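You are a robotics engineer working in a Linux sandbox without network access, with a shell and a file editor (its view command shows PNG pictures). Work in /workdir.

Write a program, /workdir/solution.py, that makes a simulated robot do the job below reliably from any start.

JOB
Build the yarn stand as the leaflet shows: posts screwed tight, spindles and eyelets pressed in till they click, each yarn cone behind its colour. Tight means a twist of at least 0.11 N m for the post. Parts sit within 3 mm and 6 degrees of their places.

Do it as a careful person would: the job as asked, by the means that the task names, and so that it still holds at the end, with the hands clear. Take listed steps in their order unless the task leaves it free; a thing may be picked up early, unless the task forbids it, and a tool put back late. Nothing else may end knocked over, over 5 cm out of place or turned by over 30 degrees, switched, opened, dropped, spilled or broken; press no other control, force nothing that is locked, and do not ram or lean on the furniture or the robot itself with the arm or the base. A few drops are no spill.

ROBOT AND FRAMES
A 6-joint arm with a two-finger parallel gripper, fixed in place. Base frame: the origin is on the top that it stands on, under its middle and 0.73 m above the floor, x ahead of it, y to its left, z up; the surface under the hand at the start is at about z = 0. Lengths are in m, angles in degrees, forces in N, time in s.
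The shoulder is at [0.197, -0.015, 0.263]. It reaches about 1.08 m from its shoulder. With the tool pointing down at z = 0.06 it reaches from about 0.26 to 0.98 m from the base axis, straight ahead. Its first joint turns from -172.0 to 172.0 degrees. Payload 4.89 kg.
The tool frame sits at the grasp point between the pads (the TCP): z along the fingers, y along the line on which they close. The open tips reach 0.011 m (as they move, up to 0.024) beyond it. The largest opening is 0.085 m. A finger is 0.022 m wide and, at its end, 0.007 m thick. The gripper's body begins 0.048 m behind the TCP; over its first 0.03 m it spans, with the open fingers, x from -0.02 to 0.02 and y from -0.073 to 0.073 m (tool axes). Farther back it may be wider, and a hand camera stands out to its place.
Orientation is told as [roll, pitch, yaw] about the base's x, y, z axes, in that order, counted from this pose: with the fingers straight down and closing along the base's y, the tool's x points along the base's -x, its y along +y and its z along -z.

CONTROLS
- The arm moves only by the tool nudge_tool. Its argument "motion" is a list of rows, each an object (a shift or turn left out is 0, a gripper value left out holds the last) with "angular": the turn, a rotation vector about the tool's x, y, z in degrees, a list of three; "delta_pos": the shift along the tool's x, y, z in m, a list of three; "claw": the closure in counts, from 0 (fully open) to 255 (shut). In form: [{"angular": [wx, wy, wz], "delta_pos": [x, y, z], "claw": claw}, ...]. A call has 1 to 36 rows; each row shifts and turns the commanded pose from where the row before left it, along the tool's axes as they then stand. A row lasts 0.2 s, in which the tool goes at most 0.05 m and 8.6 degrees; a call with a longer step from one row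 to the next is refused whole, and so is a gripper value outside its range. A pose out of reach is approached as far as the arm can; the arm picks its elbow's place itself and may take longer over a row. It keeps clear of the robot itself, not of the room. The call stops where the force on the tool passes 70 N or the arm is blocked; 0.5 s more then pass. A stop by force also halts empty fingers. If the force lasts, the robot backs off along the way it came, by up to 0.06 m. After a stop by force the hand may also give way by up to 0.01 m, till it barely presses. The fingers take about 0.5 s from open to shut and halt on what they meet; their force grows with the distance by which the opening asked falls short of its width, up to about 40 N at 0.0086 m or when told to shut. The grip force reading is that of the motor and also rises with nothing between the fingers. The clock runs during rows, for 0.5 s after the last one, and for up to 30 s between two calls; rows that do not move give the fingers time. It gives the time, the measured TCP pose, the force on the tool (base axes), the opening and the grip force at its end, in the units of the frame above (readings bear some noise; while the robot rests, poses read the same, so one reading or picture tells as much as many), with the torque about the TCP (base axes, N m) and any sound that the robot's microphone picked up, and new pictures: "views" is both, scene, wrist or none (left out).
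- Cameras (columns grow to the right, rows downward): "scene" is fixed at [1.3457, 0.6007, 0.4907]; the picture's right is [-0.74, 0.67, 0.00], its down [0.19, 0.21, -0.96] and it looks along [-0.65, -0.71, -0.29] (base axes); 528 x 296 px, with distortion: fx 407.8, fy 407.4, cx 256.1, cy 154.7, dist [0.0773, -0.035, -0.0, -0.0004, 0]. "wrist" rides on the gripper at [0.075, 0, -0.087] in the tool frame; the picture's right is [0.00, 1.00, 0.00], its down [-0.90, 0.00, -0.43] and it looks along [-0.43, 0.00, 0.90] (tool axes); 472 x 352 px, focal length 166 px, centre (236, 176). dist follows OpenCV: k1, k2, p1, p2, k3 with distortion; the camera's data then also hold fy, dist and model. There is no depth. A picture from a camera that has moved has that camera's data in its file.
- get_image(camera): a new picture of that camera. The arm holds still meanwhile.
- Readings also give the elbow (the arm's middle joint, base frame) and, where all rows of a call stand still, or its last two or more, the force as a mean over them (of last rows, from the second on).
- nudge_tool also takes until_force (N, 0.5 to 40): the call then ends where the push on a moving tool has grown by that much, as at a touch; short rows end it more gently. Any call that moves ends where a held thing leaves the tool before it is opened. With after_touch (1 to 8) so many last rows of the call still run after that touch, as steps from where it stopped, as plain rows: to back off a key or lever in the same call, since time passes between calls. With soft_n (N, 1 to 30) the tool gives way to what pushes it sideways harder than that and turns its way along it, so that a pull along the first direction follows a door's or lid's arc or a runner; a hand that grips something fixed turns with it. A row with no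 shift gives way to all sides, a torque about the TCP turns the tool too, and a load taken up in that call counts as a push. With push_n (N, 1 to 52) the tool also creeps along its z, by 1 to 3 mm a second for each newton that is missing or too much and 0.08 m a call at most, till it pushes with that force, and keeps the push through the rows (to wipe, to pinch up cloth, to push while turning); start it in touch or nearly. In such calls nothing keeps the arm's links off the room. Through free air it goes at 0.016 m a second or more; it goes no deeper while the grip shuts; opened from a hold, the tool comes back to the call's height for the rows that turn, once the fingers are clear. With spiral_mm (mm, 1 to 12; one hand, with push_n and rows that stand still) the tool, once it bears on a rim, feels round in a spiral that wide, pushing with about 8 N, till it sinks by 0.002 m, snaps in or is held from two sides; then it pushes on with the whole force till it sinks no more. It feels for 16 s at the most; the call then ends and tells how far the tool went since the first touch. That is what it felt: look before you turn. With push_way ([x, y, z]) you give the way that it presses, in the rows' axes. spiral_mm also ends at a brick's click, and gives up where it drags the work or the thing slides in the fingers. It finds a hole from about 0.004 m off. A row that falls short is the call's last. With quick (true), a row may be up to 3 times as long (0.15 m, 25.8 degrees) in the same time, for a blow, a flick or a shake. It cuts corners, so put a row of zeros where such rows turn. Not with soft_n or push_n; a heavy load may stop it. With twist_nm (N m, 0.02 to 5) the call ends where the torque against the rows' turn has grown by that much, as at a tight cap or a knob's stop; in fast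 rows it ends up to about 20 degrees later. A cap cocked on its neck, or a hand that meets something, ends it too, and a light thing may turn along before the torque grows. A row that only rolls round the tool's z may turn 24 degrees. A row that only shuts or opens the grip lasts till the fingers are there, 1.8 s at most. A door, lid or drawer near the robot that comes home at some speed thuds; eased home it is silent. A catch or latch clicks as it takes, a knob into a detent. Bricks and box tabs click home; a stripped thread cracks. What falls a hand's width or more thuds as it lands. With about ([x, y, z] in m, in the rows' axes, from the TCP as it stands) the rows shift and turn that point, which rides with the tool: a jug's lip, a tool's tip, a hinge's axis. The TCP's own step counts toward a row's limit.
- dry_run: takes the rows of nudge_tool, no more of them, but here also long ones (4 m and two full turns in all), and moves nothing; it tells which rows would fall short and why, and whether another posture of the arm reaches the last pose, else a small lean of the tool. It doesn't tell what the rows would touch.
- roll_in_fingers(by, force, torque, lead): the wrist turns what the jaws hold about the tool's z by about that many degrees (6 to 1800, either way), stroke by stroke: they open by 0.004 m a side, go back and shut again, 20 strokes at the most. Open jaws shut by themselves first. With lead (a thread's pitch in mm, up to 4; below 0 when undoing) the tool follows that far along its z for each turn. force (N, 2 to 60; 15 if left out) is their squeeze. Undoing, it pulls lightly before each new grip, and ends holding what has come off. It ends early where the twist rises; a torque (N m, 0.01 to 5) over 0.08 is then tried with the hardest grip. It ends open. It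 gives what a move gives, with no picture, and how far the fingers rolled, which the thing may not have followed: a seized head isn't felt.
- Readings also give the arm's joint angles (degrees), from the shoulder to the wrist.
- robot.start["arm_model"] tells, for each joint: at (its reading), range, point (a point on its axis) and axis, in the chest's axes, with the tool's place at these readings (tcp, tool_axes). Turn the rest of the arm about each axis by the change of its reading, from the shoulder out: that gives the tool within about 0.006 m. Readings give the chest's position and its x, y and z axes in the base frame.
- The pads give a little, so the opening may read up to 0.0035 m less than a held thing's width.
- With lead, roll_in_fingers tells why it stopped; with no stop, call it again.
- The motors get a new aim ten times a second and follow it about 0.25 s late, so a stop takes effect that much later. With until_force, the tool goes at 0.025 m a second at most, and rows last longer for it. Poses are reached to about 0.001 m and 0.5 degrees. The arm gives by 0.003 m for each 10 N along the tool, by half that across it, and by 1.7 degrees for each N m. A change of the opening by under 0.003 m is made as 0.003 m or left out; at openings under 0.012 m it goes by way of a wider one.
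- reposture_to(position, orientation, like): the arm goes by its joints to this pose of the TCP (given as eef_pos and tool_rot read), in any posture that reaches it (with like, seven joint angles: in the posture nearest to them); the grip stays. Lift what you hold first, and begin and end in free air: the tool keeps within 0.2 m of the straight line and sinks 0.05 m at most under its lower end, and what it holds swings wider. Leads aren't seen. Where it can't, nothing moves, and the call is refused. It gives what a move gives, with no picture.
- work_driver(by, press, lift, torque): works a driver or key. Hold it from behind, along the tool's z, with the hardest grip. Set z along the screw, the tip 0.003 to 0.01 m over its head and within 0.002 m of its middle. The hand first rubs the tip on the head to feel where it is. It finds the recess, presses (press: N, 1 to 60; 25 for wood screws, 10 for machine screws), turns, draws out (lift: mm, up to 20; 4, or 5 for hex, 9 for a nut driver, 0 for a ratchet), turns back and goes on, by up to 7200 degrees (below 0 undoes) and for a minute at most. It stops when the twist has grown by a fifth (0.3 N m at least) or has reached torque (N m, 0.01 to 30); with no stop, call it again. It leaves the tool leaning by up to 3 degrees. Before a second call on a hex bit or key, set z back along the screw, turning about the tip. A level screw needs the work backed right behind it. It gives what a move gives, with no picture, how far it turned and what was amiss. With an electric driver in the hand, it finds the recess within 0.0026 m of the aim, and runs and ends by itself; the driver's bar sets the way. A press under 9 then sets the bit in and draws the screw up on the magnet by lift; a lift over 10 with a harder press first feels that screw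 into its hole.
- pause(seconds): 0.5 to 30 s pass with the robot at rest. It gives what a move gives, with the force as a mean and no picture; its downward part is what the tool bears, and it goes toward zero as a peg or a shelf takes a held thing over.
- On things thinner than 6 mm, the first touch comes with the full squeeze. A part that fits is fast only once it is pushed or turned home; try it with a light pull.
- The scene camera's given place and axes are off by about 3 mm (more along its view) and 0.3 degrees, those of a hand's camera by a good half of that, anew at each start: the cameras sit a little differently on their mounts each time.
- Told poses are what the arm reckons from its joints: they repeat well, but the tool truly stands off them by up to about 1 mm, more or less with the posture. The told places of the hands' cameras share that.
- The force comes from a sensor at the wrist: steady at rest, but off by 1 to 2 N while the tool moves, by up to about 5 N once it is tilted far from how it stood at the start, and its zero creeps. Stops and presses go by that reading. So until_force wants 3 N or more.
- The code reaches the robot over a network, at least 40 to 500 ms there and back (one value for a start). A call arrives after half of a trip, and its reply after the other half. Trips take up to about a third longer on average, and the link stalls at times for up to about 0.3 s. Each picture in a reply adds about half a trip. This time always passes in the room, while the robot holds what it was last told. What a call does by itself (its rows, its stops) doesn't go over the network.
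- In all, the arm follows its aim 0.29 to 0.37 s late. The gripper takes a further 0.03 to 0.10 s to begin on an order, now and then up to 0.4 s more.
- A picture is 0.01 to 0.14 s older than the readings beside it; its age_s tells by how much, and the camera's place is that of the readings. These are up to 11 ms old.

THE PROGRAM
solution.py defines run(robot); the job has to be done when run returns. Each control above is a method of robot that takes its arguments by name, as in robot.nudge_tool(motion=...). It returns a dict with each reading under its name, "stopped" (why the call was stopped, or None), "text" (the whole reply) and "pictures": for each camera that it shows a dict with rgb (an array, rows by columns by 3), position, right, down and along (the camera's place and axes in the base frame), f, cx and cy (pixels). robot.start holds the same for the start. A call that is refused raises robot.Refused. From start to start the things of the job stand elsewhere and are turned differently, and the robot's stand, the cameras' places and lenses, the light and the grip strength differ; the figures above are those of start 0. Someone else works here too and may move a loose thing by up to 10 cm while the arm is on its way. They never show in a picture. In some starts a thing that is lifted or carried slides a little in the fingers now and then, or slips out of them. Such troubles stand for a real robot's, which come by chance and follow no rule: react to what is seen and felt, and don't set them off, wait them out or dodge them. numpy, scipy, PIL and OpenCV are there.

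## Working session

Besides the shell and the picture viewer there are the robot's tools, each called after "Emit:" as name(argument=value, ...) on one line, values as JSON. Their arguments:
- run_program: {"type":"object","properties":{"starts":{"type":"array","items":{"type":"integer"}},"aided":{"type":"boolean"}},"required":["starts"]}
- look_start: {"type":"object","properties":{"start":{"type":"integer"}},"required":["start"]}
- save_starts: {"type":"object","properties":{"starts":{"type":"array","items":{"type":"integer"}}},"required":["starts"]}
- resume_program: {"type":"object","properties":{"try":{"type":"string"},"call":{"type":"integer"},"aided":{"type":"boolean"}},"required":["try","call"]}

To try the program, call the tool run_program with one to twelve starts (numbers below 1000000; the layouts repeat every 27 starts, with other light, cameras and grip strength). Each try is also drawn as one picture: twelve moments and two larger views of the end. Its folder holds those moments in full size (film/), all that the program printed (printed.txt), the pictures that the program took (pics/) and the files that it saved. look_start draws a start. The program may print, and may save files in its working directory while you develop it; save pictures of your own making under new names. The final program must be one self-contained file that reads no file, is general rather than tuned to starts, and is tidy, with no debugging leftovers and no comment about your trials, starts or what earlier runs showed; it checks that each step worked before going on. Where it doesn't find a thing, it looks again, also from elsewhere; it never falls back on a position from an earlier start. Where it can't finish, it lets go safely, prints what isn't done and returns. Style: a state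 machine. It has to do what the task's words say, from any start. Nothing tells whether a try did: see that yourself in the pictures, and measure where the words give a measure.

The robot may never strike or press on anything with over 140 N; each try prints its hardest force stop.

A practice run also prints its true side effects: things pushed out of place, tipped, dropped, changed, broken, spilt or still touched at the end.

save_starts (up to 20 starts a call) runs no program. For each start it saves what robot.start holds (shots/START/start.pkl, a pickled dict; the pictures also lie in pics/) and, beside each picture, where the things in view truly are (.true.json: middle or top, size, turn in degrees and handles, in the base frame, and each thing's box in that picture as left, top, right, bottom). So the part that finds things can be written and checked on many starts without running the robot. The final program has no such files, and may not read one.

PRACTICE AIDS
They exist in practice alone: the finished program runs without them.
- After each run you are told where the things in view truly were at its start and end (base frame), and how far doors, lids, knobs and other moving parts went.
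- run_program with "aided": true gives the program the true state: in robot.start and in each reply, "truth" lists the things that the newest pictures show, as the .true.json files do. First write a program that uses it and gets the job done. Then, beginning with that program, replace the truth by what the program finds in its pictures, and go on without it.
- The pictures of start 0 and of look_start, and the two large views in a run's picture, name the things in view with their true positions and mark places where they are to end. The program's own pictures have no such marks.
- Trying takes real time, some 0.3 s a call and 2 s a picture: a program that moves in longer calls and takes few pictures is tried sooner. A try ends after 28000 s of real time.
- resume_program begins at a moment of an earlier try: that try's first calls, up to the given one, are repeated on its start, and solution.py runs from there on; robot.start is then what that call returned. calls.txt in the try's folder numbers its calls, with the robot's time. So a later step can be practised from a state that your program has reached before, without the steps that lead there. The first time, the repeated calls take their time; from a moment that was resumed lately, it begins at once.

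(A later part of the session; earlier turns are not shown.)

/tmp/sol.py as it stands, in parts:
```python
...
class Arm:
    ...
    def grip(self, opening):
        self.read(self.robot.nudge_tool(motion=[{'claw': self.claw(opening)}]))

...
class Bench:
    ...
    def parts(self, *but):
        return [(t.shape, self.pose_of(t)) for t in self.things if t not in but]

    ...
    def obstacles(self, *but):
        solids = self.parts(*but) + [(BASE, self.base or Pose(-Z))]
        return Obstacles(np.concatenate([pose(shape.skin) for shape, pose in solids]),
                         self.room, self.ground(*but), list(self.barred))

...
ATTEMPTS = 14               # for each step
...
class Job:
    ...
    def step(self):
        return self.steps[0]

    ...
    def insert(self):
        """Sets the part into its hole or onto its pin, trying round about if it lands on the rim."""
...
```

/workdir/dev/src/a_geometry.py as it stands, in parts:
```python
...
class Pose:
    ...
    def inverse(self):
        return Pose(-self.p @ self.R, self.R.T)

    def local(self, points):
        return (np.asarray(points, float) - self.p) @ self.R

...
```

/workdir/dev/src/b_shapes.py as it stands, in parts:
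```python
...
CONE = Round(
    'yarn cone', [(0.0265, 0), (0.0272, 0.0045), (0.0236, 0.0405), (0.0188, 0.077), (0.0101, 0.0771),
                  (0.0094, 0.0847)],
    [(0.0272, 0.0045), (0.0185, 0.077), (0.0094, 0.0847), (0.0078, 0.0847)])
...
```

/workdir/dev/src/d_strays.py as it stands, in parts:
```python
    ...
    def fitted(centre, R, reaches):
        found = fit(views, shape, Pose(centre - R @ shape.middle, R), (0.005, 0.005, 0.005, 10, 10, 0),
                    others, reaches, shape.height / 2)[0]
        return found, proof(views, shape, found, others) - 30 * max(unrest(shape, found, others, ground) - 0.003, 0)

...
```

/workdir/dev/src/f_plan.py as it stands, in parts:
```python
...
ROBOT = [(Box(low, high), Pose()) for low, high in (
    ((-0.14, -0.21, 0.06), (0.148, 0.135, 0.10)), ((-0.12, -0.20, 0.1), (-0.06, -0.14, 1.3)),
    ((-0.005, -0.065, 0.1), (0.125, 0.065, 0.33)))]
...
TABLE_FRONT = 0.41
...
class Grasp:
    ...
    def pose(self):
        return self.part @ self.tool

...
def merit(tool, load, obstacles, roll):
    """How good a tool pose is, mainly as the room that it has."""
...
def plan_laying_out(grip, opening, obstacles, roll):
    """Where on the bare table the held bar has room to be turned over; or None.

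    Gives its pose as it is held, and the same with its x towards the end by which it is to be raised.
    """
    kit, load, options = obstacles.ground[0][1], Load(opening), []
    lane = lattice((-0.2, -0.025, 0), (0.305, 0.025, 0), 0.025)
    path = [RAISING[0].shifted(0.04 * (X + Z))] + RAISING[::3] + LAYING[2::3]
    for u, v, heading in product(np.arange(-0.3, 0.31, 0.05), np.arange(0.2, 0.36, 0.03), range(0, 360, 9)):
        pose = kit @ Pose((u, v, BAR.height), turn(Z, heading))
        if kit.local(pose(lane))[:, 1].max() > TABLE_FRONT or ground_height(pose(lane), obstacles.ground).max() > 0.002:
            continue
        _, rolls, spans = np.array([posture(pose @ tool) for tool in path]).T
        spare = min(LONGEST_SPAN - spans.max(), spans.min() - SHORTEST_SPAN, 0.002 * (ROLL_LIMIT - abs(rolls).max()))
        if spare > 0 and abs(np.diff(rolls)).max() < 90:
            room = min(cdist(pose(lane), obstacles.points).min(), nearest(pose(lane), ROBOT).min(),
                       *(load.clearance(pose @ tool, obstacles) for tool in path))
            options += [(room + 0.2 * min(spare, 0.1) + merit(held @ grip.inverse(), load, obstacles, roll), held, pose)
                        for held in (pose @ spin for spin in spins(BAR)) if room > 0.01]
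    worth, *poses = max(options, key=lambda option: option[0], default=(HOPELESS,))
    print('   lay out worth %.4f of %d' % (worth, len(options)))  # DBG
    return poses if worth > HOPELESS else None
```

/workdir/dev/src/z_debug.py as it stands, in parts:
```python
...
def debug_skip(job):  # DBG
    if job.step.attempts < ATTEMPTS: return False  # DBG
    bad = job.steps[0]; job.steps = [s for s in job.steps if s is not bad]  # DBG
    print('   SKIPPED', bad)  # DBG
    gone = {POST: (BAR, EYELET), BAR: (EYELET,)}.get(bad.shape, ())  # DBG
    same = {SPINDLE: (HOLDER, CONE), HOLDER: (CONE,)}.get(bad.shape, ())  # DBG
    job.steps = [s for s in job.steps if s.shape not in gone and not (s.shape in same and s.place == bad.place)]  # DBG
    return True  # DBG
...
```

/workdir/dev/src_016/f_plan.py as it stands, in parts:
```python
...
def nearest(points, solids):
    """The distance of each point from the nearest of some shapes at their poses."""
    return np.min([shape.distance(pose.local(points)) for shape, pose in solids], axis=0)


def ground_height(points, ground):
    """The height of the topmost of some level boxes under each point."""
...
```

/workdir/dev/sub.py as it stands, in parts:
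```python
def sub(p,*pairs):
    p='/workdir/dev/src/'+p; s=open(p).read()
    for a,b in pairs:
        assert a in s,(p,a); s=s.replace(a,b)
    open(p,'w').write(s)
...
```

```bash
cd /workdir; cat dev/src/d_search.py dev/src/d_strays.py | grep -v '# DBG$'
```

```text
# ---------------------------------------------------------------- searching the pictures

def level_grid(centre, half, cell):
    steps = np.arange(-half, half, cell)
    x, y = np.meshgrid(centre[0] + steps, centre[1] + steps)
    return np.stack([x, y, np.zeros_like(x)], axis=-1)


def from_above(views, colour, grid, z):
    """A colour class as it lies on a level plane, averaged over the views, and where it is seen."""
    total = count = 0
    for view in views:
        pixels = view.project(grid + z * Z)
        seen = view.sample(view.free, pixels)
        total, count = total + seen * view.sample(view.colours[colour], pixels), count + seen
    return total / np.maximum(count, 1e-3), count > 0.5


def find_boards(views, shape, z, centre, half, taken=None):
    """Rough level poses at which a wooden board of this shape shows, the likeliest first."""
    cell = 0.004
    grid = level_grid(centre, half, cell)
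    wood, seen = from_above(views, 'wood', grid, z)
    if taken is not None:
        wood *= BASE.distance(taken.local(grid + taken.p[2] * Z)) > 0.004
    wood = np.float32(np.where(seen, wood, 0.25))
    patch = level_grid((cell / 2, cell / 2), 55.5 * cell, cell) - [cell / 2, cell / 2, 0]
    patch -= patch[55, 55]
    best, heading = np.full(wood.shape, -1.0), np.zeros(wood.shape)
    for yaw in np.arange(0, 360 if shape is BASE else 180, 2.0):
        local = patch @ turn(Z, yaw)
        off = shape.distance(local - Z * shape.height / 2)
        inside, around = off < 0, (off > 0.006) & (off < 0.024)
        labels = (np.abs(local[..., 1] - LABEL_OFFSET) < 0.011) & (np.abs(local[..., 0]) < 0.135)
        kernel = inside / inside.sum() - around / around.sum()
        if shape is BASE:
            kernel = kernel - 0.5 * labels / labels.sum()
        score = cv2.filter2D(wood, -1, np.float32(kernel), borderType=cv2.BORDER_CONSTANT)
        heading[score > best] = yaw
        best = np.maximum(best, score)
    return [Pose(grid[i] + z * Z, turn(Z, heading[i])) for i in summits(best, 0.35, 15, 3)]


def summits(score, least, apart, count):
    """Indices of the highest peaks of a score map."""
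    score, found = score.copy(), []
    while len(found) < count and score.max() > least:
        i, j = np.unravel_index(np.argmax(score), score.shape)
        found.append((i, j))
        score[max(i - apart, 0):i + apart + 1, max(j - apart, 0):j + apart + 1] = least
    return found


def best_of(hint, count=12000):
    """Indices of the places that are worth a closer look; one at the least."""
    return np.argsort(-hint)[:np.clip(np.sum(hint > 0.12), 1, count)]


def colour_share(views, colour, points):
    """How much the points (in the last but one axis) look like a colour class, over all views."""
    total = count = 0
    for view in views:
        pixels = view.project(points)
        seen = view.sample(view.free, pixels)
        total = total + (seen * view.sample(view.colours[colour], pixels)).sum(axis=-1)
        count = count + seen.sum(axis=-1)
    return total / np.maximum(count, 1)


def facing(view, places):
    """For each place, the rows x, y and z of a level frame whose x points towards the camera."""
    toward = unit((view.pose.p - places) * [1, 1, 0])
    return np.stack([toward, np.cross(Z, toward), np.tile(Z, (len(places), 1))], axis=1)


def outline_score(views, shape, places, rest=Pose()):
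    """How well the views show the outline of a round shape at each place, posed so in the facing frame."""
    total, count = np.zeros(len(places)), np.zeros(len(places))
    for view in views:
        eye = view.pose.p - places
        rings = np.round(np.hypot(eye[:, 0], eye[:, 1]) / (0.15 * eye[0, 2]))
        in_sight = view.sees(places + rest(shape.middle)[2] * Z) & (rings < 12)
        for ring in np.unique(rings[in_sight]):
            pick = np.flatnonzero(in_sight & (rings == ring))
            points, tangents = shape.edges(rest.local(eye[0, 2] * np.array([0.15 * ring + 0.001, 0, 1])))
            every, axes = len(points) // 40 + 1, facing(view, places[pick])
            strength, seen = view.edge_strength(places[pick, None] + rest(points[::every]) @ axes,
                                                tangents[::every] @ rest.R.T @ axes)
            total[pick] += strength.mean(axis=1)
            count[pick] += seen.mean(axis=1)
    return total / (count + 0.3)


def colour_hint(views, shape, feet):
    """How well the colours at and round these places suit a standing part of this shape."""
    return np.prod([ramp(colour_share(views, colour, feet[:, None] + points), zero, one)
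                    for colour, points, zero, one in CUES[shape]], axis=0)


def find_standing(views, shape, centre, half, others):
    """Poses at which parts of this shape stand, each with its agreement, the likeliest first."""
    cell = 0.002 if shape.radius < 0.015 else 0.003
    grid = level_grid(centre, half, cell) + FOOT_HEIGHT[shape] * Z
    feet = grid.reshape(-1, 3)
    hint, score = colour_hint(views, shape, feet), np.zeros(len(feet))
    likely = best_of(hint)
    score[likely] = np.sqrt(hint[likely]) * outline_score(views, shape, feet[likely])
    peaks = summits(score.reshape(grid.shape[:2]), 0.12, int(max(0.006, 0.6 * shape.radius) / cell), 20)
    poses = [fit_resting(views, shape, Pose(grid[i]), others)[0] for i in peaks]
    return distinct(shape, [(pose, proof(views, shape, pose, others)) for pose in poses])


def distinct(shape, found):
    """The poses, each with its agreement, that are not crowded out by a likelier one."""
    kept = []
    for pose, quality in sorted(found, key=lambda f: -f[1]):
        if all(shape.distance(other.local(pose(shape.middle))) > 0.7 * shape.radius for other, _ in kept):
            kept.append((pose, quality))
    return kept


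def fit_resting(views, shape, pose, others=()):
    """Fits a loose part. The bar and the holders may lie aslant on the edge of the mat."""
    if shape not in ASLANT:
        return fit(views, shape, pose, (0.003, 0.003, 0.0003, 0, 0, 0), others, (4, 3, 2, 1.5))
    spread, pivot, starts = ASLANT[shape]
    best = fit(views, shape, pose, spread, others, pivot=pivot)
    for start in starts:
        if 0.25 < best[1] < 0.75:
            best = max(best, fit(views, shape, pose, spread, others, pivot=pivot, start=start),
                       key=lambda f: f[1])
    if angle(best[0].axis, Z) < 10:
        level = Pose(best[0].p, swing(best[0].axis, Z) @ best[0].R)
        level = fit(views, shape, level, spread[:3] + (0, 0, spread[5]), others, (2, 1.5, 1.5))
        if level[1] > best[1] - 0.04:
            return level
    return best


def fit_in_hand(view, shape, grip, pinch):
    """Fits a held part as it was held, as having slid down, and as having swung in the fingers.

    Gives its pose in the tool's frame, the agreement, and whether it has moved.
    """
    prior, yaw = view.tool @ grip, 0.4 * (shape is BAR)
    fits = [(0, fit([view], shape, prior, (0.0004, 0.0003, 0.0004, 0.15, 0.4, yaw), (), (3, 2, 1.5, 1.5), pinch))]
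    for doubt, spread, pitches, depths in ((0.05, 0.4, (0,), (0, -0.004, -0.008, 0.004)),
                                           (0.10, 12, (0, 5, -5, 12, -12, 24, -24), (-0.001,))):
        fits += [(doubt, fit([view], shape, prior, (0.0004, 0.0003, 0.005, 0.15, spread, yaw), (),
                             (5, 3, 2, 1.5, 1.5), pinch, (0, 0, z, 0, pitch, 0)))
                 for z in depths for pitch in pitches if fits[0][1][1] + doubt < 0.85]
    doubt, (pose, quality) = max(fits, key=lambda f: f[1][1] - f[0])
    return view.tool.inverse() @ pose, quality, doubt > 0


def fit_on_seat(views, shape, seat, entry, others):
    """Fits a part on the axis of its seat, at any height up to where it enters."""
    spread = (0.0008, 0.0008, 0.003, 1, 1, 0.3)
    best = fit(views, shape, seat, spread, others)
    for height in np.arange(0.004, entry, 0.005) if best[1] < 0.6 else ():
        higher = fit(views, shape, seat.shifted(height * Z), spread, others)
        if higher[1] > best[1] + 0.1:
            best = higher
    return best


# For each such shape: the spread of its fit, the pivot, and other steps to start from.
ASLANT = {
    BAR: ((0.01, 0.004, 0.004, 8, 2, 2), -0.007,
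          [(0, 0, 0, 18, 0, 0), (0, 0, 0, -18, 0, 0), (0.012, 0, 0, 0, 0, 0), (-0.012, 0, 0, 0, 0, 0)]),
    HOLDER: ((0.004, 0.004, 0.004, 8, 8, 0), 0.012,
             [(0, 0, 0, *turn(Z, heading) @ (17 * X)) for heading in range(0, 360, 60)]),
}
FOOT_HEIGHT = {POST: 0.0114, SPINDLE: 0.010, HOLDER: 0.004, CONE: 0.0084, EYELET: 0.0102}

# For each shape: a colour, points from its foot, and the shares of it that count as no and as yes.
CUES = {
    POST: [('tan', np.outer([0.03, 0.08, 0.13], Z), 0.4, 0.8)],
    SPINDLE: [('tan', circle(0.01 * Z, 0.010, 4)[0], 0.2, 0.5),
              ('tan', np.outer([0.03, 0.06, 0.09], Z), 0.9, 0.5)],
    HOLDER: [('green', np.outer([0.005, 0.02], Z), 0.3, 0.7)],
    CONE: [('tan', circle(0.085 * Z, 0.009, 4)[0], 0.02, 0.25)],
    EYELET: [('tan', circle(0.01 * Z, 0.015, 4)[0], 0.05, 0.3),
             ('white', circle(0.019 * Z, 0.007, 4)[0], 0.3, 0.7)],
}


# ---------------------------------------------------------------- parts that have fallen

# The angles to the upright at which the axis of a part may come to rest.
RESTS = {POST: (90,), SPINDLE: (0, 90), HOLDER: (0, 22, 85, 112, 180), CONE: (0, 30, 72, 96.5),
         EYELET: (0, 30, 63, 90, 135, 180)}
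MATERIAL = {POST: 'tan', SPINDLE: 'metal', HOLDER: 'green', EYELET: 'white'}


def inner_points(shape):
    """Points that lie well inside the outline of a round shape, seen from any side."""
    heights = np.linspace(0.2, 0.8, 6) * shape.height
    return np.array([circle(h * Z, 0.5 * shape.radius_at(h), 3)[0][i % 3] for i, h in enumerate(heights)])


def likeness(views, colour, points):
    """How far the points show that colour, and something that was not there before."""
    return ramp(colour_share(views, colour, points), 0.05, 0.55) * ramp(colour_share(views, 'new', points), 0.1, 0.7)


def find_leads(view, shape, colour, centre, half, ground):
    """Rough poses in which a round part may have come to rest, as one view shows them, with scores."""
    cell = 0.002 if shape.radius < 0.015 else 0.003
    grid = level_grid(centre, half, cell)
    places = grid.reshape(-1, 3)
    places[:, 2] = ground_height(places, ground)
    core = circle(min(shape.radius, 0.015) * Z, 0.4 * shape.radius, 4)[0]
    likely = best_of(likeness([view], colour, places[:, None] + core), 20000)
    rim, tangents = circle(core[0, 2] * Z, 0.85 * shape.radius, 16)
    likely = likely[best_of(view.edge_strength(places[likely, None] + rim, tangents)[0].max(axis=1), 5000)]
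    places, frames = places[likely], facing(view, places[likely])

    step = np.degrees(0.007 / np.hypot(shape.height / 2, shape.radius))
    rests = [resting(shape, turn(Z, heading) @ turn(Y, lean), np.zeros(3)) for lean in RESTS[shape]
             for heading in (np.arange(0, 360, step) if lean % 180 else [0])]
    scores = np.array([outline_score([view], shape, places, rest)
                       * likeness([view], colour, places[:, None] + rest(inner_points(shape)) @ frames)
                       for rest in rests])
    best, index = np.zeros(grid.shape[:2]), np.zeros(grid.shape[:2], int)
    best.flat[likely], index.flat[likely] = scores.max(axis=0), np.arange(len(likely))
    return [(Pose(places[index[i]], frames[index[i]].T) @ rests[np.argmax(scores[:, index[i]])], best[i])
            for i in summits(best, 0.08, int(0.012 / cell), 6)]


def unrest(shape, pose, others, ground):
    """How far a part at that pose would hover, or reach into the ground other than with its pin."""
    gaps = nearest(pose(shape.skin), ground)
    sunk = -gaps[np.hypot(*shape.skin.T[:2]) > 0.0065].min(initial=0)
    return max(sunk, min(gaps.min(), nearest(pose(shape.skin), others).min()) + 0.001)


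def fit_matt(views, shape, pose, others, ground):
    """Fits a part as the first view shows it, at any height and slant, and either way round."""
    middle = pose(shape.middle)
    ray = unit(views[0].pose.p - middle)
    side = unit(np.cross(pose.axis + 1e-3 * X, ray))

    def fitted(centre, R, reaches):
        found = fit(views, shape, Pose(centre - R @ shape.middle, R), (0.005, 0.005, 0.005, 10, 10, 0),
                    others, reaches, shape.height / 2)[0]
        return found, proof(views, shape, found, others) - 30 * max(unrest(shape, found, others, ground) - 0.003, 0)

    turns = [turn(side, a) for a in (0, 16, -16, 34, -34)] + [turn(np.cross(side, pose.axis), a) for a in (24, -24)]
    best = max((fitted(middle + rise * ray / ray[2], R @ pose.R, (5, 3, 2))
                for rise in (0, 0.010, 0.020, -0.009) + (0.04,) * (shape is CONE) for R in turns), key=lambda f: f[1])[0]
    return max((fitted(best(shape.middle * slide), best.R @ turn(X, flip), (4, 3, 2, 1.5, 1.5))
                for flip in (0, 180) for slide in (1, 1.12, 0.88)), key=lambda f: f[1])


class Shine:
    """The look of a lying spindle. Its flanks mirror the ground, so its outline is faint;
    but the picture is streaked within the outline, and plain just outside it."""

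    def __init__(self):
        heights = np.r_[np.arange(-5, 18), np.arange(18, 80, 3), np.arange(80, 100)] / 1000
        h, s = (a.ravel() for a in np.meshgrid(heights, np.arange(-11, 12) / 1000))
        off = SPINDLE.distance(np.stack([s, 0 * s, h], axis=1)) - 0.0008
        h, s, off = h[off < 0.004], s[off < 0.004], off[off < 0.004]
        ends, outside = (h < 0.0008) | (h > 0.0932), ramp(off, 0.001, 0.002)
        inside = ramp(off, 0.0012, 0.0002) * (1 + (off > -0.0012)) * ~ends
        faces = (h == 0.011) * (np.abs(s) < 0.0061) + np.isin(h, (0, 0.094)) * (np.abs(s) < 0.0036)
        self.lengthwise = (inside - outside) * np.where((h > 0.0175) & (h < 0.0795), 2, 1)
        self.crosswise = 6 * faces - 0.5 * outside * ends
        self.along, self.aside = h[:, None] - SPINDLE.height / 2, s[:, None]

    def score(self, views, middles, axes):
        """How well the views show a spindle with each of these middles and axes."""
        total, count, worth = 0, 0, np.maximum(self.lengthwise, 0)
        for view in views:
            sides = unit(np.cross(axes, view.pose.p - middles))
            points = middles[:, None] + self.along * axes[:, None] + self.aside * sides[:, None]
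            across, along, seen = view.slopes(points, axes[:, None])
            total += (seen * ramp(across - 0.7 * along, 0.01, 0.08)) @ self.lengthwise
            total += (seen * ramp(along, 0.02, 0.16)) @ self.crosswise
            count += (0.3 + 0.7 * seen) @ worth
        return total / count - 0.1

    def proof(self, views, pose):
        """How surely the views show a spindle there: grey, and ending where a mere edge would go on."""
        middles = pose(np.outer([0.5, -0.5, 1.5], SPINDLE.height * Z))
        here, *beyond = self.score(views, middles, np.tile(pose.axis, (3, 1)))
        grey = colour_share(views, 'metal', pose(inner_points(SPINDLE)))
        return (here - 0.4 * max(*beyond, 0)) * ramp(grey, 0.1, 0.6)

    @staticmethod
    def hovering(middles, axes, ground):
        """By how much the two halves of the spindle would miss resting on the ground."""
        h = np.linspace(0, SPINDLE.height, 16)
        points = middles[:, None] + (h[:, None] - SPINDLE.height / 2) * axes[:, None]
        gaps = points[..., 2] - SPINDLE.radius_at(h) - ground_height(points, ground)
        return np.abs(np.minimum(gaps.reshape(-1, 2, 8).min(axis=2), 0.006)).sum(axis=1)

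    def fit(self, views, pose, spread, ground):
        """Draws poses round the best so far, ever more narrowly. Gives the best pose and its score."""
        draw = np.random.default_rng(0).multivariate_normal
        ends, scatter = pose([(0, 0, 0), SPINDLE.height * Z]).ravel(), np.diag(np.tile(spread, 2) ** 2)
        for _ in range(12):
            tries = np.vstack([ends, draw(ends, scatter, 120)])
            middles, axes = (tries[:, :3] + tries[:, 3:]) / 2, unit(tries[:, 3:] - tries[:, :3])
            scores = self.score(views, middles, axes) - 10 * self.hovering(middles, axes, ground)
            order = np.argsort(-scores)
            steps = tries[order[:12]] - ends
            ends, scatter = ends + steps.mean(axis=0), 0.35 * scatter + 0.65 * steps.T @ steps / len(steps)
        best = order[0]
        return Pose(middles[best] - axes[best] * SPINDLE.height / 2, swing(Z, axes[best])), scores[best]


SHINE = Shine()


def fit_fallen(views, shape, pose, others, ground):
    """Fits a part from a lead in the first view. Gives its pose, and how surely it is there."""
    if shape is not SPINDLE or not has_fallen(pose):
        return fit_matt(views, shape, pose, others, ground)
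    middle = pose(shape.middle)
    ray = unit(views[0].pose.p - middle)
    starts = [Pose(middle + rise * ray / ray[2], turn(unit(np.cross(pose.axis, Z)), tilt) @ pose.R)
              @ Pose(-shape.middle) for rise, tilt in ((0, 0), (0.012, 0), (0.03, 40), (0.03, -40))]
    best = max((SHINE.fit(views, start, (0.005, 0.005, 0.007), ground) for start in starts), key=lambda f: f[1])[0]
    best = max((SHINE.fit(views, best @ end, (0.002, 0.002, 0.002), ground)
                for end in (Pose(), Pose(shape.height * Z, turn(X, 180)))), key=lambda f: f[1])[0]
    return best, SHINE.proof(views, best)


def refit_fallen(views, shape, pose, others, ground):
    """Refines the pose of a fallen part. Also tells how surely the last view shows it there."""
    if shape is SPINDLE:
        pose = SHINE.fit(views, pose, (0.001, 0.001, 0.001), ground)[0]
        return pose, SHINE.proof(views[-1:], pose)
    pose = fit(views, shape, pose, (0.002, 0.002, 0.002, 3, 3, 0), others, (2, 1.5, 1.5), shape.height / 2)[0]
    return pose, proof(views[-1:], shape, pose, others)


def find_leaning_bar(views, centre, others):
    """Poses in which the bar may lie on or against other things, each with its agreement."""
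    for view in views:
        view.colours['wood'] = view.colours['wood'] * view.colours['new']
    ends = np.outer([-1, 1], BAR.high[0] * X)
    rises = lattice((-0.025, -0.025, 0), (0.125, 0.125, 0), 0.011)[::2, :2, None]
    along = np.linspace(-0.18, 0.18, 25)[:, None] + np.arange(-0.08, 0.081, 0.008)[:, None, None]
    lines = []
    for view in views:
        for lead in find_boards([view], BAR, BASE_TOP, centre, 0.6)[:1]:
            rays = view.pose.p - lead(ends)
            a, b = (lead(ends) + rises * rays / rays[:, 2:]).transpose(1, 0, 2)[..., None, None, :]
            points = ((a + b) / 2 + along * unit(b - a)).reshape(-1, 25, 3)
            shares = colour_share(views, 'wood', points)
            lines.append((shares.max(), points[np.argmax(shares)]))
    found = []
    for _, points in sorted(lines, key=lambda line: -line[0])[:3]:
        way = unit(points[-1] - points[0])
        side = unit(np.cross(Z, way))
        for roll in range(-80, 81, 20):
            pose = Pose(points[12], np.array([way, side, np.cross(way, side)]).T @ turn(X, roll)) @ Pose(-BAR.middle)
            found.append(fit(views, BAR, pose, (0.015, 0.005, 0.008, 10, 3, 2), others, (6, 4, 3, 2, 1.5), -0.007))
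    return found
```

```bash
cd /workdir; python - <<'E'
import sys; sys.path.insert(0,'dev')
from sub import *
sub('d_strays.py',
("""    best = max((fitted(middle + rise * ray / ray[2], R @ pose.R, (5, 3, 2))
                for rise in (0, 0.010, 0.020, -0.009) + (0.04,) * (shape is CONE) for R in turns), key=lambda f: f[1])[0]
""","""    rises = (0, 0.010, 0.020, -0.009) + (0.04,) * (shape is CONE)
    best = max((fitted(middle + rise * ray / ray[2], R @ pose.R, (5, 3, 2)) for rise in rises for R in turns),
               key=lambda f: f[1])[0]
"""))
sub('f_plan.py',
("""        if kit.local(pose(lane))[:, 1].max() > TABLE_FRONT or ground_height(pose(lane), obstacles.ground).max() > 0.002:
""","""        swept = pose(lane)
        if kit.local(swept)[:, 1].max() > TABLE_FRONT or ground_height(swept, obstacles.ground).max() > 0.002:
"""),
("""            room = min(cdist(pose(lane), obstacles.points).min(), nearest(pose(lane), ROBOT).min(),
""","""            room = min(cdist(swept, obstacles.points).min(), nearest(swept, ROBOT).min(),
"""),
("""            options += [(room + 0.2 * min(spare, 0.1) + merit(held @ grip.inverse(), load, obstacles, roll), held, pose)
""","""            worth = room + 0.2 * min(spare, 0.1)
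            options += [(worth + merit(held @ grip.inverse(), load, obstacles, roll), held, pose)
"""))
sub('z_debug.py',("    if job.step.attempts < ATTEMPTS: return False  # DBG\n","    if True: return False  # DBG\n"))
E
python dev/lint.py | grep -E "UNDEF|long|globals"; python dev/build.py; python -c "import solution"; cd dev; OMP_NUM_THREADS=1 python t_flip.py 2>&1 | grep -v "lay out" | head -2 | cut -c1-150; cd ..; cp -r dev/src dev/src_033
```

```text
unused globals ['run']
long lines []
0 [ 0.54 -0.33  0.03  1.    0.  ] [-0.     0.26   0.014] [0.9511 0.309 ] roll -61.0 -20.0 span 0.22 0.7 2.1s
1 [ 0.64 -0.28  0.03  1.    0.  ] [-0.1    0.32   0.014] [ 0.9511 -0.309 ] roll 3.0 10.0 span 0.21 0.7 1.8s
```

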